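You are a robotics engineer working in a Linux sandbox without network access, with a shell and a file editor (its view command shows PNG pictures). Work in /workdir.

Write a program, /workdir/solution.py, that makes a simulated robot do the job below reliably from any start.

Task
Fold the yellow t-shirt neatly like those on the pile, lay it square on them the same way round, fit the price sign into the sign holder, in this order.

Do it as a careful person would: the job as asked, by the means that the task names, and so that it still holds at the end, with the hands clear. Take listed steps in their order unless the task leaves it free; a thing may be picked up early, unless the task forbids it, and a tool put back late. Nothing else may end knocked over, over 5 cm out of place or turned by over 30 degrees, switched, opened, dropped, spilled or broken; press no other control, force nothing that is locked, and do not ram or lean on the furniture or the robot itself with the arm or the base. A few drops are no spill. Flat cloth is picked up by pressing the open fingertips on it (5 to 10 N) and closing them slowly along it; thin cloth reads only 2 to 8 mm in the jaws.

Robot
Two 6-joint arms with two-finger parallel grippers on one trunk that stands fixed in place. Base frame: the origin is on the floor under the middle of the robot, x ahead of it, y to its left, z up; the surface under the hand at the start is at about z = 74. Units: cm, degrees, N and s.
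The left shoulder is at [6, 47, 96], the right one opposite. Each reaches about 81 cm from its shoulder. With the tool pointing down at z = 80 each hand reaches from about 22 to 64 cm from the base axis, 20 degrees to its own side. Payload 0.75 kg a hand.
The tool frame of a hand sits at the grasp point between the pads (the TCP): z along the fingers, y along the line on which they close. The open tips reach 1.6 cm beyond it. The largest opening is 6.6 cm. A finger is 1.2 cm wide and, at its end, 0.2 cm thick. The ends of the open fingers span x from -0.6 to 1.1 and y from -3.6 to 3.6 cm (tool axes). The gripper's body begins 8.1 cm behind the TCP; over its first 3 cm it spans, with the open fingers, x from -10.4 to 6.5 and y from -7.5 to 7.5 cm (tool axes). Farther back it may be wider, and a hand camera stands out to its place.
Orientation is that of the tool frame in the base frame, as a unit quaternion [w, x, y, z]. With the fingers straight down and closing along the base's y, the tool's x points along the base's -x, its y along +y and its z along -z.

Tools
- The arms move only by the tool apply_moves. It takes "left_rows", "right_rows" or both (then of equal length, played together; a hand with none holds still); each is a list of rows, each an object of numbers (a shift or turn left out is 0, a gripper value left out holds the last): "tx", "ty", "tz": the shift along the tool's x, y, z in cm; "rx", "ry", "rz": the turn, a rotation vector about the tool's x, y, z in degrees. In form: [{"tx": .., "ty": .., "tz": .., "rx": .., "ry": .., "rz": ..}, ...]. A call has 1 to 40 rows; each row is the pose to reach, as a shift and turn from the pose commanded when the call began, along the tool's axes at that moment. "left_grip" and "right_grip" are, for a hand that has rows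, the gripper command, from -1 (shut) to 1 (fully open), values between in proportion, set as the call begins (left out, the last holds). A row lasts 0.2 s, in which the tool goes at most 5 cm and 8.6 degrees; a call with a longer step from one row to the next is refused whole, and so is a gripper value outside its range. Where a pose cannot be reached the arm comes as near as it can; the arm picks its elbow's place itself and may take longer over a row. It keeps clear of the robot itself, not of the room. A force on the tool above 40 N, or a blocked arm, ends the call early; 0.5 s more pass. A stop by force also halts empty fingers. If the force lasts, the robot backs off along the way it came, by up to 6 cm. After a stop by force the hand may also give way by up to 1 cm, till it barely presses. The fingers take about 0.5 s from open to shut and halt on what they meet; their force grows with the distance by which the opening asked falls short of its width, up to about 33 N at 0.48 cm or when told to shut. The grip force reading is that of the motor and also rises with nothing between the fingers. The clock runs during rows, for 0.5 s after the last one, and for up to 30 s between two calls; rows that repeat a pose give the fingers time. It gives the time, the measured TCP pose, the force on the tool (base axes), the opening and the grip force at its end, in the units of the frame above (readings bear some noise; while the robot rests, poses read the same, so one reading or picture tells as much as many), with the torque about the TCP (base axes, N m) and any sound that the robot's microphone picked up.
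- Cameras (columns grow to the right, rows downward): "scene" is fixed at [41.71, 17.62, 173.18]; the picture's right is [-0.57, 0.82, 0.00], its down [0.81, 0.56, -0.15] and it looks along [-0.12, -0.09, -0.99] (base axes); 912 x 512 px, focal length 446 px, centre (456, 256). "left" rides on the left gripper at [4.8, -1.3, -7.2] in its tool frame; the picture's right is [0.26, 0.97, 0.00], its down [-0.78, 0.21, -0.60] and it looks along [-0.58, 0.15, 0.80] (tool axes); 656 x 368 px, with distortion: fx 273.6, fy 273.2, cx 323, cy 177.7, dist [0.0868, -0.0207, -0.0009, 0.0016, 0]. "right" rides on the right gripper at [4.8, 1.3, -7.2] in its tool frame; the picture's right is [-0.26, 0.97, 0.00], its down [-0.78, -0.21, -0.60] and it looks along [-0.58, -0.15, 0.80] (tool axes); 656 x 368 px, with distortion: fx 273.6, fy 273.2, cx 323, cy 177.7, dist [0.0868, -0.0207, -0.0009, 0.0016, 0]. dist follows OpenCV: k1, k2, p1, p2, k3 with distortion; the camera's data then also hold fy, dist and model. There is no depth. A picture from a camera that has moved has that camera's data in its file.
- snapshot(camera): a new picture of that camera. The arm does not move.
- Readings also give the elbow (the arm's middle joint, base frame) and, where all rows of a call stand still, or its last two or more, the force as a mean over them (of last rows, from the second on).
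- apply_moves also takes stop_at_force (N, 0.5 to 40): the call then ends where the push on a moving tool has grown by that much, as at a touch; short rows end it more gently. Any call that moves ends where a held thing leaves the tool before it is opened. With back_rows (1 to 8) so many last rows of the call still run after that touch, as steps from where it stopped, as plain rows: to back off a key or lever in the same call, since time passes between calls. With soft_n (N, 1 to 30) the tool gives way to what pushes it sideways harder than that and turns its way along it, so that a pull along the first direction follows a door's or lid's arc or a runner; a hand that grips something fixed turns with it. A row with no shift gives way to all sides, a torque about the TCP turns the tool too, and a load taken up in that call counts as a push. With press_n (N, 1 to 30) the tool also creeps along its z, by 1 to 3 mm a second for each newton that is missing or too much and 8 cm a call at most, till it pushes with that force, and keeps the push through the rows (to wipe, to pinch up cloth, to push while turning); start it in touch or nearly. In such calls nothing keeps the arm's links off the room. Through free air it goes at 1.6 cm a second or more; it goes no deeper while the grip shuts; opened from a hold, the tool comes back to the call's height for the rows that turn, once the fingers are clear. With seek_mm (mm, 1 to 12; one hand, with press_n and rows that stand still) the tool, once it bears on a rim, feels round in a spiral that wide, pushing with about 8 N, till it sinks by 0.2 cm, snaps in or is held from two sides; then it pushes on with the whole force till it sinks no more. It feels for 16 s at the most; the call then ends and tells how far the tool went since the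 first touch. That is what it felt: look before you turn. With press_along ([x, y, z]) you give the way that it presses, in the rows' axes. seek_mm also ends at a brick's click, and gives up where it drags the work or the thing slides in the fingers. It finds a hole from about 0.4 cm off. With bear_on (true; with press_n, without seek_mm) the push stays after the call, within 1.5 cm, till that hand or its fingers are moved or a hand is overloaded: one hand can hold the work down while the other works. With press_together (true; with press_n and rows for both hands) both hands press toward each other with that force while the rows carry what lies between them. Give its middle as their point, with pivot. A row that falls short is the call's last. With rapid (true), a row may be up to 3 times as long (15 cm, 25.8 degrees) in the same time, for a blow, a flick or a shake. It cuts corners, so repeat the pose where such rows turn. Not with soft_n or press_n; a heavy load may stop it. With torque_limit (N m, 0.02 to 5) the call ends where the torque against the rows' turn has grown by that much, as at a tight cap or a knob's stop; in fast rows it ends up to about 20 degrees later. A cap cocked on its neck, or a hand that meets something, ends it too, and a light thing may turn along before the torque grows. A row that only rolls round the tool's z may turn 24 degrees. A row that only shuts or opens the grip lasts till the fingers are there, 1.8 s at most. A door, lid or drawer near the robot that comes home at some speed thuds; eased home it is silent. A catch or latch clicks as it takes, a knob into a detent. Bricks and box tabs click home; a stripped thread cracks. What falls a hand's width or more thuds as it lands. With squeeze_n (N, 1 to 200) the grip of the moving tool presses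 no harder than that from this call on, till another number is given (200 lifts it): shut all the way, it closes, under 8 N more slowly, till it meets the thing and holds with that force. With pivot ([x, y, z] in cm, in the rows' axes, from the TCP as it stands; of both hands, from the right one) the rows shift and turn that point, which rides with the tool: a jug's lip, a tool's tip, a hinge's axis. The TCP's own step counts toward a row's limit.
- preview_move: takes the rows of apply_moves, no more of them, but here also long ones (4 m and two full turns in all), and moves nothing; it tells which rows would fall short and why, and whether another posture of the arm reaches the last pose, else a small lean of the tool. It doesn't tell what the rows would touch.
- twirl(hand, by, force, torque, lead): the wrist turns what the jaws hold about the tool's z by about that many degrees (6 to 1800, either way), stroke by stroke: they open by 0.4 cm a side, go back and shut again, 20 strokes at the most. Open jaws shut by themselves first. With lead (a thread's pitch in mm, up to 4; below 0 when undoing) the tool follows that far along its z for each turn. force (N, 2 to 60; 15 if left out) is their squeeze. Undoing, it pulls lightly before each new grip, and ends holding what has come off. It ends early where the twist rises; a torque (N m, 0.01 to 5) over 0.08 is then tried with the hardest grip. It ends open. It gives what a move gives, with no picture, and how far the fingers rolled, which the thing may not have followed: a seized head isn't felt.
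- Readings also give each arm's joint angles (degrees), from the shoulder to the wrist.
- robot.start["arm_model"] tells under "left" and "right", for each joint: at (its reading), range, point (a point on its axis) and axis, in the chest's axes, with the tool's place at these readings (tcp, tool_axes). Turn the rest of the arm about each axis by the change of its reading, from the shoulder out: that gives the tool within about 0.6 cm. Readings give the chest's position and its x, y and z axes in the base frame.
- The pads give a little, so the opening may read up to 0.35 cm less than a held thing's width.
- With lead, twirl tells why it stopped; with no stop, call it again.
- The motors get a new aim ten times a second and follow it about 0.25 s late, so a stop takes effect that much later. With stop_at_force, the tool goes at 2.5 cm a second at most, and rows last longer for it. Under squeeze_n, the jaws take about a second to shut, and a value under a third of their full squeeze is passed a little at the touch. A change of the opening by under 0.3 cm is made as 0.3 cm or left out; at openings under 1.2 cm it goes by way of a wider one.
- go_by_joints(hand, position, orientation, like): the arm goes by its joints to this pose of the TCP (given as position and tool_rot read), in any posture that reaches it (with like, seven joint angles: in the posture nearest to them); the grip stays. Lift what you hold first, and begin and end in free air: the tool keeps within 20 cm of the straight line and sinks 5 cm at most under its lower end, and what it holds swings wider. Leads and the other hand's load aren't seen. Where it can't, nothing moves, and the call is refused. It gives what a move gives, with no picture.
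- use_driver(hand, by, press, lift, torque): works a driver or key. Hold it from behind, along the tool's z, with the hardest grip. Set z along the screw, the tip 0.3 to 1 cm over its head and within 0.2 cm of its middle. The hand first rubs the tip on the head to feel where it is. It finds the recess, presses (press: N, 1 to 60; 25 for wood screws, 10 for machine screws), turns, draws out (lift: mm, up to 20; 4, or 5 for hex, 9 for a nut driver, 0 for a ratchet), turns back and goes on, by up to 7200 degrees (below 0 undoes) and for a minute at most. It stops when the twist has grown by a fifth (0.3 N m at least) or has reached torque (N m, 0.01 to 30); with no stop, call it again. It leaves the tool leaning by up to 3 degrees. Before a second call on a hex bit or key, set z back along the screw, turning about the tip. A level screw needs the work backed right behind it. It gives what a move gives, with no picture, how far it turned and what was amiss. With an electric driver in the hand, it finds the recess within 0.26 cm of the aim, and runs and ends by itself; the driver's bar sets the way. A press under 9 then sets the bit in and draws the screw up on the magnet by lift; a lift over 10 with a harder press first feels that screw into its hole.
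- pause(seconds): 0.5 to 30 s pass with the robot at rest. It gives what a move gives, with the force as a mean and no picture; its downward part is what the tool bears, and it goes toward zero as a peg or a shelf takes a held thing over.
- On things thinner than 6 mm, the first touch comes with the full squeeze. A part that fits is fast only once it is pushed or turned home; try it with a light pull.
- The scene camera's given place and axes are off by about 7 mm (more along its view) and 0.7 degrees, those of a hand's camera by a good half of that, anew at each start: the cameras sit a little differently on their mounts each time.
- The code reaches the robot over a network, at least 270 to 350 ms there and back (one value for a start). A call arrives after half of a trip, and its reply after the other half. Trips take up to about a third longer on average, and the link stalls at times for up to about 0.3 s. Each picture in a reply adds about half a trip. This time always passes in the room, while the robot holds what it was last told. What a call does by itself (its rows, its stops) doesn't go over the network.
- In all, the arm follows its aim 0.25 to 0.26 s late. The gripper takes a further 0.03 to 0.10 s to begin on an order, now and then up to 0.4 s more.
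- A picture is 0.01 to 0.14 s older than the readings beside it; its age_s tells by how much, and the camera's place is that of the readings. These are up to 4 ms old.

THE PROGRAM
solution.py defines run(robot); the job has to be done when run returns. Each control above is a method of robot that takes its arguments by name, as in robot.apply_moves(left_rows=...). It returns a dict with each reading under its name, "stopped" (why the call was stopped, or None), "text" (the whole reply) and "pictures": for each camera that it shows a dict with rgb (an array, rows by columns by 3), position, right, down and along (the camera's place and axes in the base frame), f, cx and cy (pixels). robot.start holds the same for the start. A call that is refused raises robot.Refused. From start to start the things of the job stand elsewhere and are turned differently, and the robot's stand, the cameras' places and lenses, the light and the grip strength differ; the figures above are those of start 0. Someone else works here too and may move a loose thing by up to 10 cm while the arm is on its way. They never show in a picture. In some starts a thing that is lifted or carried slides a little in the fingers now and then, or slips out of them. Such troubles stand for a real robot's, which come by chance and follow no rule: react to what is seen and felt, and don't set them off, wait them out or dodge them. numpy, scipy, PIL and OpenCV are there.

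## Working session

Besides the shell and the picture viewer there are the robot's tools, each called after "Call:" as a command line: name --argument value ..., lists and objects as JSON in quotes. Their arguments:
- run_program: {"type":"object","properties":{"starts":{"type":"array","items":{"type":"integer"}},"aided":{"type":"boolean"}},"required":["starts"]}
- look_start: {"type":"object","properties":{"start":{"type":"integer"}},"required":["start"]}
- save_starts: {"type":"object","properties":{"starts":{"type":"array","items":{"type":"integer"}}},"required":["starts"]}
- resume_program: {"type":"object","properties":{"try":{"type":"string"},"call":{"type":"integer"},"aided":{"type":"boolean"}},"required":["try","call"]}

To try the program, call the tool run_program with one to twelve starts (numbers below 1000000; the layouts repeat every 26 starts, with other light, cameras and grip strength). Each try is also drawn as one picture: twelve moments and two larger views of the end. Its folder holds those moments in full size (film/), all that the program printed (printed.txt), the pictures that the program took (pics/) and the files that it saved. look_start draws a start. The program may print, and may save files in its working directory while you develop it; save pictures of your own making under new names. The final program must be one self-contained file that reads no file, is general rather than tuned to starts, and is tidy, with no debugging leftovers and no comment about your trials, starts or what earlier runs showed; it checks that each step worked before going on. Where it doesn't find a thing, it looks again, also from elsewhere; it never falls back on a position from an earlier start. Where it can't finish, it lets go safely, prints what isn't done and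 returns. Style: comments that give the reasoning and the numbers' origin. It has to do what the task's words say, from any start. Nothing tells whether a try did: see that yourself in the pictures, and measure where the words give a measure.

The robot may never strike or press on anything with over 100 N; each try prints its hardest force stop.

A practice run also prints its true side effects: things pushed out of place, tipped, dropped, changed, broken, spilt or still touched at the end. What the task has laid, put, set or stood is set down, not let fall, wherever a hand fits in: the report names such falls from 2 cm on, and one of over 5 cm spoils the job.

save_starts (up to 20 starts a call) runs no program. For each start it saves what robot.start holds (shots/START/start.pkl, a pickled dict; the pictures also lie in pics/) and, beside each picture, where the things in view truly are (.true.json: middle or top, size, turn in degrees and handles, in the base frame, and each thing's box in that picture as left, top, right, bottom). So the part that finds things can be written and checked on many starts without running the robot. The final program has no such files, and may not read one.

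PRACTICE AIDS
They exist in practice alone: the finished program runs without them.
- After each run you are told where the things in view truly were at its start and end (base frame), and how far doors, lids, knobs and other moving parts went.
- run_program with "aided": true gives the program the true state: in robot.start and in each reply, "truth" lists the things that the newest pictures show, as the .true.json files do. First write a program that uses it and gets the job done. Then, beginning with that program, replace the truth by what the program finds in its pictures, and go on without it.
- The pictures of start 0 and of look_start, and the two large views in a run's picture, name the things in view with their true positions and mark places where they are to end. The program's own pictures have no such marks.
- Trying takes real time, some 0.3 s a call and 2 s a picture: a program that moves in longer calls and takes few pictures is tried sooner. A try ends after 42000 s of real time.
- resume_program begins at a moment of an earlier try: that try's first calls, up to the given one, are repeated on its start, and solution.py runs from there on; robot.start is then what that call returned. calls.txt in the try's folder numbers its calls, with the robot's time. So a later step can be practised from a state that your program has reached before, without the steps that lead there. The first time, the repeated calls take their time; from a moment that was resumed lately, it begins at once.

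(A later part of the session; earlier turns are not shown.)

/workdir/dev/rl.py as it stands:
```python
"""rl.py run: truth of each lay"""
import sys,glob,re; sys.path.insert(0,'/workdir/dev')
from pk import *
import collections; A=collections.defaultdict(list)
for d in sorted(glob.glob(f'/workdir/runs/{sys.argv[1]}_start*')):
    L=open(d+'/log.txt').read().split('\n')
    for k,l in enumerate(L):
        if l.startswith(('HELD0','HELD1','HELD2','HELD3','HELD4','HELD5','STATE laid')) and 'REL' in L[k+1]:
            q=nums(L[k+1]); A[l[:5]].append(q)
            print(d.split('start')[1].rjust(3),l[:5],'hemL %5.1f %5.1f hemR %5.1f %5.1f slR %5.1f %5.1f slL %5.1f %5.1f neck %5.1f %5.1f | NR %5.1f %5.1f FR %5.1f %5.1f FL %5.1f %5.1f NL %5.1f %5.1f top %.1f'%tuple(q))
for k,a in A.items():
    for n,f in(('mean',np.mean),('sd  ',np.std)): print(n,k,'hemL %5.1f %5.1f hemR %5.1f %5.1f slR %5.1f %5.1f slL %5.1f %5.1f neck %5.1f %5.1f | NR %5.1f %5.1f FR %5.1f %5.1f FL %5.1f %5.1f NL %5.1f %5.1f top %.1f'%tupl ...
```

```bash
cd /workdir && diff /tmp/src_037/p5.py src/p5.py | sed -n 1,260p | grep -n "def lay" -A60 | head -120; python3 dev/rl.py 040 | head -80
```

```text
180:<     def lay(self, fold):
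181-<         """Hang the doubled shirt from its right crease and lay it on the pile in a Z."""
182----
183->     def take_crease(self, fold):
184->         """Pinch the doubled shirt at both ends of its right crease. Gives the spots and the hands' headings."""
185-433a488,489
186->             neck = Place(fold(NECK), fold.heading)
187->             neck = find_collar(self.last_view, neck, PILE_TOP + 1.4) or neck
188-436c492
189-<             spots = {"right": fold(FAR_PINCH, -CREASE), "left": fold(near, -CREASE)}
190----
191->             spots = {"right": neck(FAR_PINCH - NECK, -CREASE), "left": fold(near, -CREASE)}
192-441,442c497,499
193-<         far = Grip(spots["right"], fold.heading + 30, 6.6, -fold.ahead, 35, 5)
194-<         headings = self.pinch({"right": far, "left": Grip(spots["left"], fold.heading - 15, 4, fold.ahead, 45)})
195----
196->         # The other one keeps 1 cm clear of the collar, which it would drag along.
197->         far = Grip(spots["right"], fold.heading + 33, 5.4, -1.2 * fold.ahead, 35, 6)
198->         headings = self.pinch({"right": far, "left": Grip(spots["left"], fold.heading - 15, 4, 1.2 * fold.ahead, 45)})
199-444,445c501,502
200-<         log('HELD AT', *[fold.to_own(self.arms.tip(hand)) for hand in HANDS])  #DEV
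201-<         for ahead, left in ((0.5, -0.7), (-0.9, -1.2), (1.2, -1)):
202----
203->         log('HELD AT', *[fold.to_own(self.arms.tip(hand)) for hand in HANDS], *[pile.to_own(self.arms.tip(hand)) for hand in HANDS], headings)  #DEV
204->         for ahead, left in ((0.5, -0.5), (-0.9, -1), (1.2, -0.8)):
205-449c506
206-<             headings.update(self.pinch({"right": far._replace(spot=fold(FAR_PINCH + ahead, left - CREASE))}))
207----
208->             headings.update(self.pinch({"right": far._replace(spot=far.spot + ahead * fold.ahead + left * fold.left)}))
209-450a508,512
210->         return spots, headings
211-> 
212:>     def lay(self, spots, headings, path, higher, ahead):
213->         """Hang the doubled shirt from its right crease and lay it on the pile in a Z."""
214->         pile = self.room.pile
215-453,454c515,518
216-<             # A hand that twisted would pleat the cloth.
217-<             return carrying(hand, point, 35 if hand == "right" else 50, headings[hand] - bearing(hand, point))
218----
219->             # A hand that twisted would pleat the cloth. Both lean away from each other.
220->             toward, tilt = (-45, 50) if hand == "left" else (-5, 35)
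221->             lean = Rot.from_rotvec(way(headings[hand] + toward - 90) * tilt, degrees=True)
222->             return leaned(hand, carrying(hand, point)[0], lean * aim(headings[hand]))
223-459,460c523,524
224-<             return [{hand: pile(pile.to_own(spots[hand])[0] + 0.6 * higher, left, PILE_TOP + z + higher * (hand == "left"))
225-<                      for hand in HANDS} for left, z in path for higher in [np.clip((z - 2) / 4, 0, 2.2)]]
226----
227->             return [{hand: pile(pile.to_own(spots[hand])[0] + ahead * high, left, PILE_TOP + z + higher * high * (hand == "left"))
228->                      for hand in HANDS} for left, z in path for high in [ramp(z, 2, 10.8)]]
229-463c527
230-<         self.carry({hand: [pose(hand, stage[hand]) for stage in stages((-1, 25), (-5.4, 40))] for hand in HANDS}, step=3.5, hold=2)
231----
232->         self.carry({hand: [pose(hand, stage[hand]) for stage in stages((-1, 25), (path[0][0], 38))] for hand in HANDS}, step=3.5, hold=2)
233-465,467c529
234-<         self.lead(stages((-5.4, 36), (-5.4, 31.5), (-2.2, 27), (2.1, 22.7), (6.6, 18.2), (10.6, 13.2), (10.6, 13.2),
235-<                          (7.9, 12), (3.9, 9.5), (-2.8, 4.8), (-5.3, 2.9), (-5.3, 2.9)), pose)
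236-<         self.leave_fold(-pile.left)
237----
238->         self.lead(stages(*path), pose)
239-478c540
240-<         self.lay(self.double(self.spread()))
241----
242->         self.finish(*self.take_crease(self.spread_and_double()))
108 HELD4 hemL   8.0   0.4 hemR   7.0  -2.7 slR  -0.7   3.9 slL   1.3  -0.9 neck   8.3  -0.4 | NR -10.7  -7.0 FR   9.9  -6.8 FL   9.7   8.6 NL -11.8   7.1 top 82.3
108 HELD0 hemL   7.3  -1.4 hemR   7.4  -2.2 slR  -1.4   4.4 slL   2.1  -4.9 neck   8.8  -1.3 | NR -10.7  -6.8 FR   9.5  -7.2 FL  10.3   7.6 NL -11.3   7.7 top 82.5
108 HELD1 hemL   6.5  -4.1 hemR   7.8  -2.2 slR  -0.8   4.2 slL   3.0  -1.9 neck   8.6  -0.1 | NR -10.7  -6.8 FR  10.4  -6.8 FL  10.5   5.6 NL -10.7   7.1 top 83.4
108 HELD2 hemL   6.5  -4.0 hemR   7.8  -2.4 slR  -1.7   3.0 slL   3.8  -1.7 neck   8.8  -1.1 | NR -10.8  -7.6 FR   9.6  -7.3 FL  10.5   4.6 NL -11.1   7.2 top 83.1
108 HELD3 hemL   6.5  -2.0 hemR   7.3  -2.3 slR  -1.1   3.6 slL   1.8  -2.8 neck   8.8  -0.1 | NR -10.6  -7.0 FR   9.3  -7.5 FL   7.6  10.4 NL -12.5   6.8 top 82.6
108 STATE hemL   6.5  -2.0 hemR   7.2  -1.9 slR  -1.1   3.7 slL   1.8  -2.8 neck   8.8  -0.0 | NR -10.1  -8.4 FR   9.9  -7.0 FL   8.1   9.9 NL -12.4   6.8 top 82.3
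110 HELD2 hemL   8.4  -1.2 hemR   9.2  -8.1 slR   2.3   3.7 slL  -3.5  -0.9 neck   7.6   0.7 | NR -10.3  -7.4 FR   9.1  -8.4 FL   7.9   7.9 NL -13.0   4.8 top 81.9
110 HELD3 hemL   7.4   2.3 hemR   9.6  -7.8 slR   1.8   2.7 slL  -2.9  -3.5 neck   7.8   0.6 | NR -10.9  -7.2 FR   9.5  -8.2 FL   7.6  10.2 NL -13.8   7.2 top 82.1
110 HELD4 hemL   9.2   2.1 hemR   9.3  -7.5 slR   2.7   4.4 slL  -1.7  -4.4 neck   7.6   0.5 | NR -10.8  -7.0 FR   9.4  -7.9 FL   8.6   9.8 NL -11.9   7.5 top 82.4
110 HELD0 hemL   8.8   0.9 hemR   9.4  -7.7 slR   2.3   4.2 slL  -1.3  -5.2 neck   8.0   0.4 | NR -10.8  -7.0 FR   9.4  -8.0 FL   9.5   9.0 NL -12.5   7.8 top 82.3
110 HELD1 hemL   8.5  -1.5 hemR   9.5  -7.7 slR   2.6   4.2 slL  -3.8  -2.8 neck   7.8   0.6 | NR -10.7  -7.0 FR   9.5  -8.0 FL   9.1   8.0 NL -12.5   5.5 top 82.3
110 STATE hemL   8.4  -1.5 hemR   9.8  -7.5 slR   2.5   4.3 slL  -3.8  -2.8 neck   7.7   0.5 | NR -11.3  -7.8 FR  10.1  -8.4 FL   9.0   8.0 NL -12.5   5.8 top 82.1
112 HELD4 hemL   6.5  -1.6 hemR   8.3  -4.2 slR   1.4   4.4 slL  -4.4  -3.5 neck   8.8   2.3 | NR  -9.1  -7.2 FR  10.4  -6.2 FL   7.8   8.8 NL -12.9   7.2 top 82.2
112 HELD0 hemL   6.5  -1.8 hemR   8.9  -4.7 slR   2.0   4.8 slL  -4.4  -4.6 neck   9.0   2.2 | NR  -9.3  -7.1 FR  11.1  -5.7 FL   8.4   8.8 NL -12.8   7.7 top 81.9
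112 HELD1 hemL   7.3  -2.7 hemR   9.6  -4.9 slR   2.5   2.3 slL  -4.4  -1.9 neck   9.6   2.1 | NR -10.1  -6.5 FR  10.1  -6.8 FL  10.2   7.8 NL -10.2   9.3 top 83.5
112 HELD2 hemL   8.2  -4.0 hemR   9.5  -5.8 slR   2.3   1.9 slL  -4.0  -1.9 neck   9.2   2.1 | NR -10.2  -7.3 FR  10.3  -6.6 FL   9.6   7.7 NL -11.8   6.0 top 83.6
112 HELD3 hemL   7.2  -0.1 hemR   9.6  -5.8 slR   1.6   4.4 slL  -2.8  -3.7 neck   9.3   2.3 | NR -10.1  -6.4 FR  10.3  -6.6 FL   8.9   8.8 NL -13.1   7.4 top 82.4
112 STATE hemL   7.1  -0.1 hemR   9.3  -5.8 slR   1.6   4.4 slL  -2.8  -3.7 neck   9.2   1.4 | NR -10.3  -8.1 FR  10.6  -7.8 FL   9.1   8.4 NL -13.1   7.2 top 81.7
113 HELD3 hemL   8.9   4.5 hemR   9.8  -7.1 slR   0.2   1.1 slL   0.9  -2.0 neck  10.2  -0.0 | NR  -9.0  -8.4 FR   9.8  -8.6 FL   9.8  10.1 NL -11.8   7.9 top 83.4
113 HELD4 hemL   8.8   2.2 hemR   9.0  -6.7 slR   0.9   3.2 slL   0.3  -3.7 neck   9.9   0.2 | NR  -9.7  -7.8 FR   9.2  -8.1 FL  10.0   9.2 NL -11.5   8.3 top 83.3
113 HELD0 hemL   9.2   2.1 hemR   9.3  -7.0 slR   1.4   3.3 slL   0.6  -3.9 neck  10.0   0.1 | NR  -9.4  -7.6 FR   9.2  -8.5 FL  10.2   9.3 NL -11.4   8.2 top 82.9
113 HELD1 hemL   9.7   1.9 hemR   9.5  -7.1 slR   0.7   2.7 slL  -0.2  -2.0 neck  10.8   0.1 | NR  -9.8  -7.3 FR   9.6  -8.0 FL  11.3   8.9 NL  -9.6   9.9 top 84.5
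113 HELD2 hemL  10.2   2.9 hemR  10.1  -8.2 slR   2.0   0.5 slL   2.1  -0.3 neck  10.8   0.2 | NR -10.1  -7.3 FR  10.0  -8.8 FL  10.6   8.6 NL -10.6   7.0 top 83.7
113 STATE hemL  10.2   2.9 hemR  10.2  -8.5 slR   2.0   0.4 slL   2.1  -0.3 neck  10.9  -0.1 | NR -10.1  -8.2 FR   9.9 -10.7 FL  10.6   8.5 NL  -9.8   7.8 top 82.0
117 HELD0 hemL   9.7   3.3 hemR   8.2  -4.2 slR  -0.3   4.8 slL   0.1  -2.2 neck   8.8   0.3 | NR -10.2  -6.8 FR   9.2  -6.3 FL   9.4  10.3 NL -11.3   7.9 top 82.2
117 HELD1 hemL   9.3   0.5 hemR   8.5  -4.5 slR  -0.7   4.1 slL  -1.0  -1.9 neck   8.9   0.1 | NR -10.4  -7.2 FR   9.6  -7.3 FL   9.7   8.9 NL -11.2   6.9 top 82.1
117 HELD2 hemL   9.2   0.4 hemR   8.7  -5.9 slR  -1.2   3.2 slL  -0.9  -2.0 neck   8.9   0.1 | NR -10.7  -7.3 FR   9.3  -8.1 FL   9.5   8.8 NL -12.0   6.3 top 82.6
117 HELD3 hemL   8.9   4.5 hemR   8.8  -6.3 slR  -0.9   3.4 slL   1.1  -2.5 neck   8.6   0.5 | NR -10.5  -7.2 FR   9.4  -8.3 FL   8.4  10.3 NL -12.9   6.9 top 82.7
117 HELD4 hemL   9.0   3.4 hemR   8.2  -4.2 slR  -0.8   4.4 slL   1.8  -2.7 neck   8.4   0.6 | NR -10.7  -7.1 FR   9.3  -7.1 FL   8.6  10.5 NL -12.6   6.5 top 82.0
117 STATE hemL   9.0   3.4 hemR   8.2  -4.2 slR  -0.9   4.3 slL   1.8  -2.7 neck   8.2   0.6 | NR -10.9  -8.6 FR   9.7  -8.5 FL   8.6  10.5 NL -12.7   6.5 top 81.6
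118 HELD0 hemL   7.0   5.3 hemR   9.1  -6.7 slR   1.9   5.6 slL  -1.6  -2.0 neck   7.9   2.3 | NR -10.5  -6.1 FR   8.7  -7.8 FL   7.2  10.8 NL -13.3   8.9 top 82.1
118 HELD1 hemL   6.9   3.5 hemR  10.0  -5.6 slR   0.8   4.5 slL  -1.3  -1.5 neck   7.9   2.0 | NR -10.5  -6.2 FR   9.7  -7.1 FL   8.2  10.3 NL -13.7   8.7 top 82.0
118 HELD2 hemL   7.8   2.8 hemR   9.6  -7.6 slR   0.6   3.9 slL  -2.7  -1.8 neck   8.4   1.1 | NR  -8.7  -8.2 FR   9.3  -8.2 FL   8.8   9.4 NL -12.8   9.2 top 83.5
118 HELD3 hemL   7.4   6.5 hemR   9.8  -7.6 slR   0.1   2.7 slL  -0.7  -2.3 neck   7.9   1.9 | NR  -8.6  -8.9 FR   9.7  -8.1 FL   7.4  10.5 NL -14.1   8.0 top 82.7
118 HELD4 hemL   7.4   6.5 hemR   9.3  -7.2 slR   2.2   5.4 slL  -1.6  -1.0 neck   7.8   2.1 | NR -10.7  -6.2 FR   8.9  -8.2 FL   7.9  10.7 NL -13.9   9.5 top 82.6
118 STATE hemL   7.4   6.5 hemR   9.3  -7.3 slR   2.2   5.4 slL  -1.6  -1.0 neck   7.7   1.8 | NR -10.6  -7.8 FR   9.3  -8.6 FL   7.9  10.6 NL -14.0   9.6 top 81.1
119 HELD1 hemL  10.9   3.6 hemR   9.0  -3.7 slR   0.2   3.4 slL  -0.1  -0.5 neck  10.3   0.3 | NR  -9.0  -7.3 FR   8.5  -7.6 FL  10.9   9.1 NL -10.8   7.4 top 82.9
119 HELD2 hemL  10.4   3.2 hemR   8.5  -5.7 slR  -0.6   2.8 slL  -0.9   0.0 neck  10.0   0.2 | NR  -8.5  -8.5 FR   8.6  -7.5 FL  10.1   8.8 NL -11.8   5.5 top 82.6
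119 HELD3 hemL  10.5   5.8 hemR   9.5  -6.4 slR   0.0   1.9 slL   0.4  -1.1 neck  10.4  -0.1 | NR  -9.1  -8.1 FR   8.7  -8.5 FL  10.4   9.9 NL -11.2   8.0 top 82.4
119 HELD4 hemL  11.2   4.3 hemR   9.0  -6.0 slR   1.4   4.1 slL   1.4  -2.8 neck  10.5   0.1 | NR -10.3  -6.4 FR   8.4  -7.8 FL  11.3   9.2 NL  -9.9   7.9 top 83.3
119 HELD0 hemL  11.5   4.2 hemR   9.2  -6.2 slR   1.7   3.9 slL   0.8  -2.0 neck  10.6   0.0 | NR -10.1  -6.5 FR   8.6  -8.1 FL  11.7   9.2 NL  -9.6   8.2 top 82.4
119 STATE hemL  11.6   3.7 hemR   9.1  -7.4 slR   2.0   3.4 slL   0.8  -2.0 neck  10.6  -1.9 | NR -10.3  -8.1 FR   8.7 -10.3 FL  11.8   8.1 NL  -9.3   7.8 top 82.0
122 HELD0 hemL   9.3   3.7 hemR   9.5  -3.1 slR  -0.0   4.7 slL   0.8  -2.0 neck   9.0   0.7 | NR  -9.9  -7.0 FR   9.2  -7.6 FL  10.0  10.1 NL -11.6   8.3 top 82.5
122 HELD1 hemL   8.9   3.0 hemR   9.0  -2.3 slR  -0.0   4.3 slL  -0.1  -0.9 neck   9.0  -0.9 | NR -10.0  -7.3 FR   9.6  -7.0 FL  10.7   8.6 NL -10.9   9.5 top 82.6
122 HELD2 hemL   9.5   7.8 hemR   9.8  -4.9 slR   0.4   4.2 slL   0.5  -0.4 neck   8.8   0.7 | NR  -9.8  -7.2 FR   8.9  -8.1 FL   8.9  11.1 NL -11.4   6.9 top 82.4
122 HELD3 hemL   8.9   2.8 hemR   9.8  -5.7 slR  -0.1   3.8 slL  -1.2  -3.3 neck   8.9   0.3 | NR -10.0  -7.6 FR   8.7  -8.4 FL  10.0   9.4 NL -11.5   9.1 top 82.7
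122 HELD4 hemL   9.2   3.5 hemR   9.5  -5.4 slR  -0.9   3.5 slL   1.2  -3.6 neck   8.5   0.9 | NR -10.0  -7.1 FR   8.2  -8.5 FL   9.7   9.6 NL -12.3   7.3 top 82.1
122 STATE hemL   9.3   2.6 hemR   9.3  -7.0 slR  -0.6   2.6 slL   1.2  -3.6 neck   8.5  -0.7 | NR -10.5  -8.2 FR   8.1 -11.0 FL   9.9   9.3 NL -12.1   7.1 top 81.9
123 HELD2 hemL   5.7  -1.7 hemR   8.3  -5.3 slR   0.6   2.6 slL  -2.6   0.4 neck   7.9   0.5 | NR  -9.5  -7.6 FR   9.1  -7.4 FL   6.2   8.1 NL -14.1   5.4 top 82.0
123 HELD3 hemL   5.8   2.9 hemR   8.7  -5.4 slR   0.0   3.8 slL  -1.9   0.7 neck   8.2   0.4 | NR  -9.4  -7.6 FR   9.1  -7.6 FL   6.5  10.4 NL -14.0   7.7 top 82.0
123 HELD4 hemL   6.3   1.7 hemR   8.0  -4.0 slR   1.9   4.9 slL  -0.5  -3.8 neck   8.3   0.7 | NR -11.1  -5.9 FR   8.9  -7.1 FL   7.2   9.7 NL -13.6   7.5 top 81.9
123 HELD0 hemL   6.6   1.6 hemR   8.6  -3.6 slR   2.4   5.3 slL   0.9  -4.3 neck   8.7   0.6 | NR -11.1  -6.1 FR   9.0  -6.9 FL   7.0  10.0 NL -13.0   8.0 top 82.0
123 HELD1 hemL   5.8   1.1 hemR   8.6  -4.1 slR   2.0   5.1 slL  -0.1  -2.5 neck   8.5   0.7 | NR -11.2  -6.3 FR   9.1  -7.2 FL   7.5   8.4 NL -13.3   7.2 top 82.0
123 STATE hemL   5.8   1.1 hemR   8.7  -4.2 slR   1.9   5.2 slL   0.0  -2.4 neck   8.6   0.8 | NR -10.2  -7.9 FR   9.0  -8.0 FL   7.5   8.7 NL -13.3   7.2 top 81.6
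124 HELD2 hemL   6.2  -0.1 hemR   9.3  -8.8 slR   2.0   0.7 slL  -0.5   0.1 neck   9.1   0.1 | NR  -8.6  -8.6 FR   9.4  -9.2 FL   7.0   9.5 NL -13.0   6.9 top 83.0
124 HELD3 hemL   3.8   1.5 hemR   9.3  -8.2 slR   2.6  -0.1 slL  -1.2   0.5 neck   9.1  -0.1 | NR  -8.8  -8.6 FR   9.6  -9.0 FL   6.5   9.7 NL -13.6   9.6 top 82.7
124 HELD4 hemL   5.6  -0.5 hemR   8.3  -5.8 slR   2.9   4.2 slL   0.3  -2.8 neck   9.1   0.5 | NR  -9.6  -7.2 FR   9.9  -6.2 FL   7.3   9.7 NL -11.6   8.9 top 82.6
124 HELD0 hemL   6.6   2.3 hemR   8.6  -6.3 slR   2.9   4.1 slL   1.5  -2.1 neck   9.2   0.5 | NR  -9.6  -7.1 FR  10.1  -6.3 FL   7.5  10.2 NL -12.3   8.7 top 83.5
124 HELD1 hemL   5.4  -0.9 hemR   8.7  -6.8 slR   2.5   3.4 slL   0.1  -2.6 neck   9.2   0.2 | NR  -9.7  -7.4 FR   9.1  -7.6 FL   7.2   9.3 NL -11.2   8.1 top 83.9
124 STATE hemL   5.4  -0.9 hemR   8.4  -7.0 slR   2.6   3.4 slL   0.1  -2.6 neck   9.1  -0.5 | NR -10.4  -8.1 FR   9.3 -10.0 FL   6.8   9.5 NL -10.3   8.9 top 82.6
126 HELD3 hemL  10.6   4.3 hemR   9.8  -6.4 slR  -0.2   4.6 slL  -3.9  -3.4 neck   8.2   3.1 | NR  -9.3  -7.8 FR   9.4  -7.1 FL  10.7   9.7 NL -11.6   7.5 top 83.0
126 HELD4 hemL  10.5   3.6 hemR   9.2  -5.7 slR  -0.9   4.3 slL  -2.4  -5.3 neck   7.7   3.3 | NR -11.2  -5.1 FR   8.3  -7.5 FL  10.7  10.0 NL -13.0   6.2 top 82.4
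126 HELD0 hemL  11.1   1.3 hemR   9.0  -5.9 slR  -0.1   3.9 slL  -2.9  -5.5 neck   8.8   2.6 | NR -11.1  -5.1 FR   8.1  -7.7 FL  12.1   7.8 NL -11.6   6.8 top 82.5
126 HELD1 hemL  11.4   1.6 hemR   8.9  -6.1 slR  -0.5   4.3 slL  -4.1  -3.0 neck   9.1   2.4 | NR  -9.9  -6.4 FR   8.4  -7.3 FL  12.6   7.8 NL -11.4   6.3 top 82.6
126 HELD2 hemL  11.6   3.1 hemR   9.4  -5.8 slR  -1.4   3.5 slL  -3.3  -3.1 neck   8.4   2.9 | NR -10.2  -6.5 FR   8.5  -7.3 FL  11.6   9.6 NL -12.3   4.9 top 83.7
126 STATE hemL  11.6   3.1 hemR   9.7  -4.6 slR  -1.4   3.5 slL  -3.3  -3.1 neck   8.5   2.9 | NR -10.5  -7.4 FR  10.3  -6.9 FL  11.6   9.6 NL -12.3   4.9 top 82.2
135 HELD1 hemL   8.7   2.0 hemR   9.9  -3.7 slR  -2.1   3.7 slL   0.9  -0.8 neck   8.5   0.6 | NR -10.9  -5.8 FR   9.1  -6.7 FL   8.5   9.9 NL -12.7   6.3 top 82.2
135 HELD2 hemL   7.9   3.3 hemR   9.6  -5.0 slR  -2.5   3.9 slL   0.3  -1.4 neck   8.3   0.9 | NR  -9.1  -7.3 FR   9.1  -6.7 FL   7.7  10.6 NL -13.5   6.6 top 82.3
135 HELD3 hemL   7.2   5.9 hemR   9.8  -5.2 slR  -2.2   4.2 slL   0.1  -1.3 neck   8.3   0.9 | NR  -8.3  -7.7 FR   9.3  -6.7 FL   7.2  10.4 NL -13.9   8.2 top 83.0
135 HELD4 hemL   8.0   2.6 hemR   9.6  -3.9 slR  -2.3   4.5 slL   1.6  -3.1 neck   8.1   0.5 | NR -11.0  -5.8 FR   8.9  -6.9 FL   7.6  10.2 NL -13.3   6.4 top 82.1
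135 HELD0 hemL   7.7   2.1 hemR   9.6  -3.8 slR  -1.3   6.1 slL   1.4  -3.5 neck   8.3   0.6 | NR -10.9  -5.9 FR   9.0  -6.8 FL   7.9   9.6 NL -13.4   7.2 top 81.9
135 STATE hemL   7.7   2.1 hemR   9.7  -3.8 slR  -1.3   6.1 slL   1.4  -3.5 neck   8.2   0.6 | NR -10.3  -7.4 FR   8.7  -8.1 FL   7.9   9.6 NL -13.3   7.3 top 81.9
mean HELD4 hemL   8.3   2.4 hemR   8.7  -5.3 slR   0.7   4.3 slL  -0.2  -3.1 neck   8.6   0.9 | NR -10.4  -6.6 FR   9.1  -7.4 FL   8.9   9.7 NL -12.4   7.5 top 82.4
sd   HELD4 hemL   1.6   2.1 hemR   0.7   1.4 slR   1.6   0.6 slL   1.9   1.2 neck   0.8   1.0 | NR   0.6   0.7 FR   0.7   0.7 FL   1.3   0.6 NL   1.1   1.0 top 0.4
mean HELD0 hemL   8.4   2.0 hemR   8.9  -5.1 slR   1.0   4.6 slL  -0.2  -3.5 neck   8.9   0.8 | NR -10.3  -6.6 FR   9.3  -7.2 FL   9.3   9.4 NL -12.0   7.9 top 82.4
sd   HELD0 hemL   1.7   2.0 hemR   0.6   1.7 slR   1.4   0.8 slL   1.9   1.3 neck   0.7   1.1 | NR   0.6   0.7 FR   0.7   0.8 FL   1.6   0.9 NL   1.0   0.6 top 0.4
mean HELD1 hemL   8.3   0.7 hemR   9.1  -4.9 slR   0.6   3.8 slL  -0.9  -1.9 neck   9.0   0.7 | NR -10.2  -6.8 FR   9.4  -7.3 FL   9.7   8.6 NL -11.5   7.7 top 82.8
sd   HELD1 hemL   1.8   2.4 hemR   0.6   1.7 slR   1.5   0.8 slL   2.1   0.8 neck   0.8   1.0 | NR   0.6   0.5 FR   0.6   0.4 FL   1.6   1.2 NL   1.2   1.4 top 0.8
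mean HELD2 hemL   8.5   1.0 hemR   9.2  -6.1 slR   0.2   2.8 slL  -1.0  -1.1 neck   8.8   0.7 | NR  -9.7  -7.6 FR   9.3  -7.8 FL   9.0   8.7 NL -12.3   6.4 top 82.9
sd   HELD2 hemL   1.7   3.3 hemR   0.7   1.7 slR   1.6   1.2 slL   2.3   1.0 neck   0.8   1.0 | NR   0.8   0.6 FR   0.5   0.8 FL   1.5   1.6 NL   1.0   1.2 top 0.6
```

```bash
cd /workdir; ls; ls dev
```

```text
dev
final.sh
mk.sh
pics
runs
shots
solution.py
src
start0
view
cf.py
chain.py
clr.py
clr2.py
clr3.py
clr4.py
clr5.py
clr6.py
colors.py
cover.py
cv.py
cv2t.py
d129.py
dbl.py
dh.py
dq.py
dq2.py
dv.py
e1.py
e10.py
e11.py
e12.py
e13.py
e14.py
e15.py
e16.py
e17.py
e18.py
e19.py
e2.py
e20.py
e21.py
e22.py
e23.py
e24.py
e25.py
e26.py
e27.py
e28.py
e29.py
e3.py
e30.py
e4.py
e5.py
e6.py
e7.py
e8.py
e9.py
ed.py
ex.py
far.py
fitclear.py
fl.py
fp.py
fq.py
geo.py
gs.py
hang.py
heaps.py
hf.py
hp.py
hv.py
lay.py
lib0.py
lib1.py
lib2.py
lint.py
lk.py
mock.py
mont.py
pin.py
pk.py
plan.py
plantest.py
pm.py
pt2.py
pt3.py
pt4.py
pt5.py
reach.py
rl.py
rows.py
shift.py
shift2.py
shift3.py
show.py
side.py
sp.py
sz.py
tag.py
tops.py
un.py
v1.py
v10.py
v11.py
v12.py
v13.py
v14.py
v15.py
v16.py
v17.py
v18.py
v19.py
v2.py
v20.py
v3.py
v4.py
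v5.py
v6.py
v7.py
v8.py
v9.py
```

```bash
cd /workdir && grep -l -i "slipped\|SLIP" runs/*/log.txt runs/*/printed.txt 2>/dev/null | head -30; grep -h -o -i "[a-z ,']*\(left the\|leaves the\|slid\|slipp\)[a-z ,']*" runs/0[23]*/log.txt runs/040*/log.txt 2>/dev/null | sort | uniq -c | sort -rn | head; grep -h "HELD AT\|^DOUBLED \|COLLAR" runs/040_*/log.txt | head -60
```

```text
runs/030_start24/log.txt
runs/032_start18/log.txt
runs/033_start75/log.txt
runs/039_start129/log.txt
runs/030_start24/printed.txt
runs/032_start18/printed.txt
runs/033_start75/printed.txt
runs/039_start129/printed.txt
    770  slide
     32  the held thing left the tool
      4 TROUBLE the shirt slipped from the fingers
DOUBLED PLAN (42.8 0.5 h1.8) (54.1 -2.6 h1.8)
DOUBLED (42.8 0.5 h1.8) (41.8 1.0 h-0.0) [-1.04  0.56] -3.01 1.0 0.71006024
COLLAR [-0.2 -0.2] 0.058
HELD AT [ 2.76 -8.42 79.41] [20.22 -8.32 78.74] [-9.74 -4.54 79.41] [ 7.71 -5.   78.74] {'right': np.float64(32.957225679304464), 'left': np.float64(-15.042774320695539)}
DOUBLED PLAN (45.8 -1.9 h-2.0) (56.9 -5.7 h-2.0)
DOUBLED (45.8 -1.9 h-2.0) (44.5 -2.3 h-4.5) [-1.31 -0.41] -4.23 1.0 0.7458457
COLLAR [-0.2 -0.4] 0.064
HELD AT [ 3.21 -8.22 79.73] [19.96 -8.61 79.  ] [-9.67 -5.37 79.73] [ 7.04 -6.49 79.  ] {'right': np.float64(28.49350905157818), 'left': np.float64(-19.50649094842182)}
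DOUBLED PLAN (36.8 -9.6 h9.5) (48.4 -11.1 h9.5)
DOUBLED (36.8 -9.6 h9.5) (36.3 -8.7 h7.3) [-0.4   0.99] -3.72 1.0 0.7241947
COLLAR [-0.2  0.2] 0.065
HELD AT [ 2.39 -8.34 78.71] [19.92 -7.86 79.17] [-9.54 -4.03 78.71] [ 7.99 -4.24 79.17] {'right': np.float64(40.30874542709422), 'left': np.float64(-35.014287438568516)}
DOUBLED PLAN (46.8 -5.0 h9.2) (58.4 -6.6 h9.2)
DOUBLED (46.8 -5.0 h9.2) (46.2 -4.0 h9.0) [-0.37  1.11] -0.31 1.0 0.68442273
COLLAR [-0.2  0.2] 0.041
HELD AT [ 2.92 -8.06 78.99] [20.02 -7.73 78.78] [-8.67 -3.56 78.99] [ 8.43 -3.28 78.78] {'right': np.float64(41.998658036660984), 'left': np.float64(-35.66947550246278)}
DOUBLED PLAN (46.6 -0.2 h-12.3) (56.8 -5.9 h-12.3)
DOUBLED (46.6 -0.2 h-12.3) (46.3 1.4 h-14.5) [-0.65  1.48] -3.66 1.0 0.72673327
COLLAR [-0.2  0. ] 0.064
HELD AT [ 2.57 -7.97 79.43] [19.7  -7.79 79.11] [-9.59 -3.18 79.43] [ 7.54 -3.67 79.11] {'right': np.float64(18.46954321338586), 'left': np.float64(-29.53045678661414)}
DOUBLED PLAN (49.0 -3.6 h-5.3) (59.8 -8.0 h-5.3)
DOUBLED (49.0 -3.6 h-5.3) (48.3 -1.9 h-5.0) [-0.81  1.6 ] 0.39 1.0 0.66999424
COLLAR [-0.  -0.2] 0.063
HELD AT [ 2.63 -8.25 79.33] [20.13 -8.02 78.53] [-9.35 -3.23 79.33] [ 8.15 -2.94 78.53] {'right': np.float64(27.967978197884467), 'left': np.float64(-28.140848075308803)}
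DOUBLED PLAN (46.7 -4.5 h4.5) (58.1 -7.0 h4.5)
DOUBLED (46.7 -4.5 h4.5) (46.0 -2.7 h5.6) [-0.53  1.84] 1.91 1.0 0.660281
COLLAR [-0.  -0.2] 0.061
HELD AT [ 2.44 -8.15 78.79] [20.04 -8.27 79.13] [-9.13 -2.86 78.79] [ 8.47 -2.63 79.13] {'right': np.float64(38.6277795693454), 'left': np.float64(-25.866286382586992)}
DOUBLED PLAN (47.0 -1.6 h2.7) (58.3 -4.5 h2.7)
DOUBLED (47.0 -1.6 h2.7) (46.1 -0.6 h3.4) [-0.84  1.05] 1.11 1.0 0.6832304
COLLAR [-0.2  0. ] 0.065
HELD AT [ 2.92 -8.21 78.93] [19.95 -7.71 78.98] [-9.03 -3.72 78.93] [ 8.   -3.03 78.98] {'right': np.float64(36.39664478724128), 'left': np.float64(-16.69128128773176)}
DOUBLED PLAN (43.7 -6.3 h6.5) (55.2 -8.5 h6.5)
DOUBLED (43.7 -6.3 h6.5) (41.9 -4.4 h5.9) [-1.53  2.12] -1.07 1.0 0.7067037
COLLAR [-0.2  0. ] 0.068
HELD AT [ 3.32 -8.4  79.36] [20.   -8.04 79.23] [-9.5  -2.91 79.36] [ 7.18 -2.74 79.23] {'right': np.float64(38.861221868160754), 'left': np.float64(-26.748458238578003)}
DOUBLED PLAN (45.5 -4.4 h10.7) (57.2 -5.7 h10.7)
DOUBLED (45.5 -4.4 h10.7) (44.6 -3.0 h9.3) [-0.69  1.55] -2.39 1.0 0.6989443
COLLAR [-0.2 -0.2] 0.058
HELD AT [ 2.74 -8.12 79.42] [19.97 -8.37 79.04] [-9.35 -3.23 79.42] [ 7.87 -3.92 79.04] {'right': np.float64(42.254306839714275), 'left': np.float64(-23.80628902081628)}
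DOUBLED PLAN (46.8 -0.6 h-8.5) (57.4 -5.6 h-8.5)
DOUBLED (46.8 -0.6 h-8.5) (46.9 0.2 h-11.4) [-0.02  0.82] -4.76 1.0 0.7652283
COLLAR [-0.4 -0.2] 0.025
HELD AT [ 2.36 -7.98 78.98] [20.06 -8.08 78.81] [-9.26 -3.87 78.98] [ 8.41 -4.84 78.81] {'right': np.float64(21.638401734740654), 'left': np.float64(-26.361598265259346)}
DOUBLED PLAN (47.2 -2.5 h-5.6) (58.1 -7.0 h-5.6)
DOUBLED (47.2 -2.5 h-5.6) (47.4 -1.9 h-5.6) [0.08 0.61] -0.11 1.0 0.66986203
COLLAR [-0.6 -0.4] 0.051
HELD AT [ 2.24 -8.36 79.26] [19.5  -8.55 78.45] [-8.88 -4.34 79.26] [ 8.38 -4.55 78.45] {'right': np.float64(27.36407936151934), 'left': np.float64(-24.72263072753455)}
```

```bash
cd /workdir && for f in runs/030_start24 runs/032_start18 runs/033_start75 runs/039_start129; do echo == $f; grep -n -B6 "TROUBLE" $f/log.txt | cut -c1-330 | head -12; done; grep -h "the held thing left" runs/0[34]*/log.txt | cut -c1-40 | awk '{print $2}' | sort | uniq -c
```

```text
== runs/030_start24
143-[123 carry t=238.5 w=2768] l [49.5  8.2 97.2] e[ 1.1  0.3 -0.1] F[ 8 -3  0] o0.2 g5.0 q[94  0 16 15] | r [ 63.7   8.7 100.4] e[ 0.2 -0.   1.7] F[-11   0   0] o0.42 g33.1 q[ 18  11   5 -48] 
144-[124 lay t=240.1 w=2832] l [49.   8.5 96.2] e[1.6 0.8 0.3] F[ 9 -2  0] o0.2 g5.5 q[96 -2 15 18] | r [63.5  9.  98.4] e[0.3 0.2 3.9] F[-10   1   2] o0.42 g33.3 q[ 20  17   2 -53] ['right hand out of reach, approached as far as the arm can: row 2 (row 2: joint 2 at its end (1 is at the shoulder); short by 0.7 cm and 0.0 degree
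145-[125 lay t=243.5 w=2959] l [47.2  7.4 95.7] e[-0.2 -0.3 -0.2] F[ 1 -2  1] o0.03 g0.0 q[98 -2 14 19] | r [64.   8.4 97.3] e[ 0.8 -0.4  2.9] F[ 1 -1 -1] o0.42 g32.8 q[ 21  18   1 -55] ['right hand out of reach, approached as far as the arm can: row 2 (row 2: joint 2, 6 at its end (1 is at the shoulder); short by 1.4 cm and 1.0
146-MISS [-1.15 -0.52 -0.01] [ 0.6  -0.36  1.59]
147-  snap 126 scene ('own', [[68.8, 3.2, 77.9], [69.4, 6.5, 92.2], [63.6, 2.1, 82.4], [72.5, 7.1, 74.4]], [70.2, 9.1, 94.9], 99.9) ([57.5, -3.5], 2.0) ([57.3, -3.2], -1.0)
148-[127 carry t=246.9 w=3074] l [ 48.4 -10.2  84.7] e[0.1 0.4 0.2] F[-4  5  2] o0.03 g0.1 q[59  1 15 14] | r [63.7 -9.9 85.4] e[-0.   0.2  1.1] F[-6 -4 -1] o0.41 g33.0 q[ 36  -2  54 -40] 
149:TROUBLE the shirt slipped from the fingers
== runs/032_start18
228-[168 carry t=316.3 w=2598] l [ 48.  -12.4  82.6] e[-0.4 -0.  -1.2] F[2 0 0] o0.2 g3.0 q[48  0 20 33] | r [ 65.  -13.3  81.8] e[-0.5 -0.9 -4. ] F[ 1  2 -2] o0.31 g6.7 q[49 -1 41 -3] 
229-   miss [ 0.02 -0.12  0.02] [-0.13 -0.15 -0.55]
230-  snap 169 scene ('own', [[47.2, -14.5, 78.3], [45.0, -2.8, 76.3], [58.0, -1.6, 79.7], [62.2, -7.1, 78.2]], [69.4, -7.5, 80.6], 83.5) ([56.8, -5.6], -3.0) ([57.3, -5.5], -1.0)
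231-   REL [-9.9, -8.8, -12.0, 2.9, 1.0, 4.0, 5.2, -1.5, 12.3, -1.9] [-9.3, -12.1, 12.6, -5.8, 9.6, 8.8, -14.5, 5.9] 83.5
232-VARIANT 1.5 -9 (10.8, 16)
233-[170 carry t=321.2 w=2665] l [ 48.1 -14.2 121.6] e[ 0.   0.1 -1.4] F[0 0 0] o0.07 g0.1 q[38  5  0 30] | r [ 67.2 -13.8 118.3] e[ 1.3  0.5 -4.2] F[-2 -1 -1] o0.31 g7.4 q[37 -1 39 -5] ['stopped in row 15 (left hand): the held thing left the tool; the commanded pose is now the measured one']
234:TROUBLE the shirt slipped from the fingers
== runs/033_start75
177-[132 carry t=272.1 w=2761] l [52.2  5.4 97.2] e[ 0.3  0.2 -1.9] F[ 8 -5 -2] o0.4 g4.1 q[82  3 22 17] | r [64.6  3.8 94.6] e[-0.5  0.5  1.5] F[-10  -5   3] o0.4 g32.4 q[37  0 13  1] 
178-   miss [-0.22  0.13 -0.38] [0.12 0.25 0.1 ]
179-[133 carry t=273.1 w=2778] l [52.2  5.5 97.2] e[ 0.   0.5 -2.3] F[ 3  0 -4] o0.4 g4.2 q[82  3 22 17] | r [64.5  3.8 94.1] e[-0.5  0.6  1.2] F[-7 -5  2] o0.4 g33.4 q[36 -1 14  2] 
180-   miss [-0.22  0.24 -0.39] [ 0.01  0.14 -0.36]
181-   GAP 134 0.9 2 4
182-[134 carry t=275.1 w=2818] l [52.2  0.4 97.2] e[-0.3  3.4  2.3] F[-1  1 -2] o0.0 g26.1 q[73  3 23 20] | r [64.8 -1.7 88. ] e[-0.2  3.1 -0.2] F[-4 -3  0] o0.4 g32.6 q[40  0 27 -2] ['stopped in row 3 (left hand): the held thing left the tool; the commanded pose is now the measured one']
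183:TROUBLE the shirt slipped from the fingers
== runs/039_start129
202-[154 pinch t=341.9 w=1700] r [50.5  5.4 75.6] e[ 0.2 -0.1 -0.4] F[-3 -3  7] o1.29 g0.1 q[43 -7 39 12] 
203-[155 shut_on_cloth t=343.5 w=1745] r [50.5  5.5 75.6] e[0.  0.1 0.3] F[-5 -5  9] o0.14 g32.8 q[43 -6 39 12] 
204-GRIP right [(0.14, 32.8)]
205-DOUBLED PLAN (49.4 -4.3 h17.1) (61.2 -4.5 h17.1)
206-[156 carry t=345.6 w=1791] l [71.5 23.8 79.9] e[ -4.1   3.  -31.5] F[ 1  0 -1] o0.27 g33.2 q[42 -8 42 39] | r [52.   3.4 82.1] e[ -3.3   2.3 -31.5] F[4 3 0] o0.0 g25.4 q[46 -2 43  6] ['stopped in row 4 (right hand): the held thing left the tool; the commanded pose is now the measured one']
207-[157 carry t=350.5 w=1863] l [ 76.1  21.2 108.5] e[ 0.4  0.1 -2.9] F[-1  0 -2] o0.27 g32.9 q[34  3 29 33] | r [ 55.4   1.5 111.2] e[ 0.1  0.4 -2.4] F[ 1  1 -2] o0.0 g25.5 q[39  0 46  2] 
208:TROUBLE the shirt slipped from the fingers
      4 carry
      1 lay
     17 pinch
      1 set_down
```

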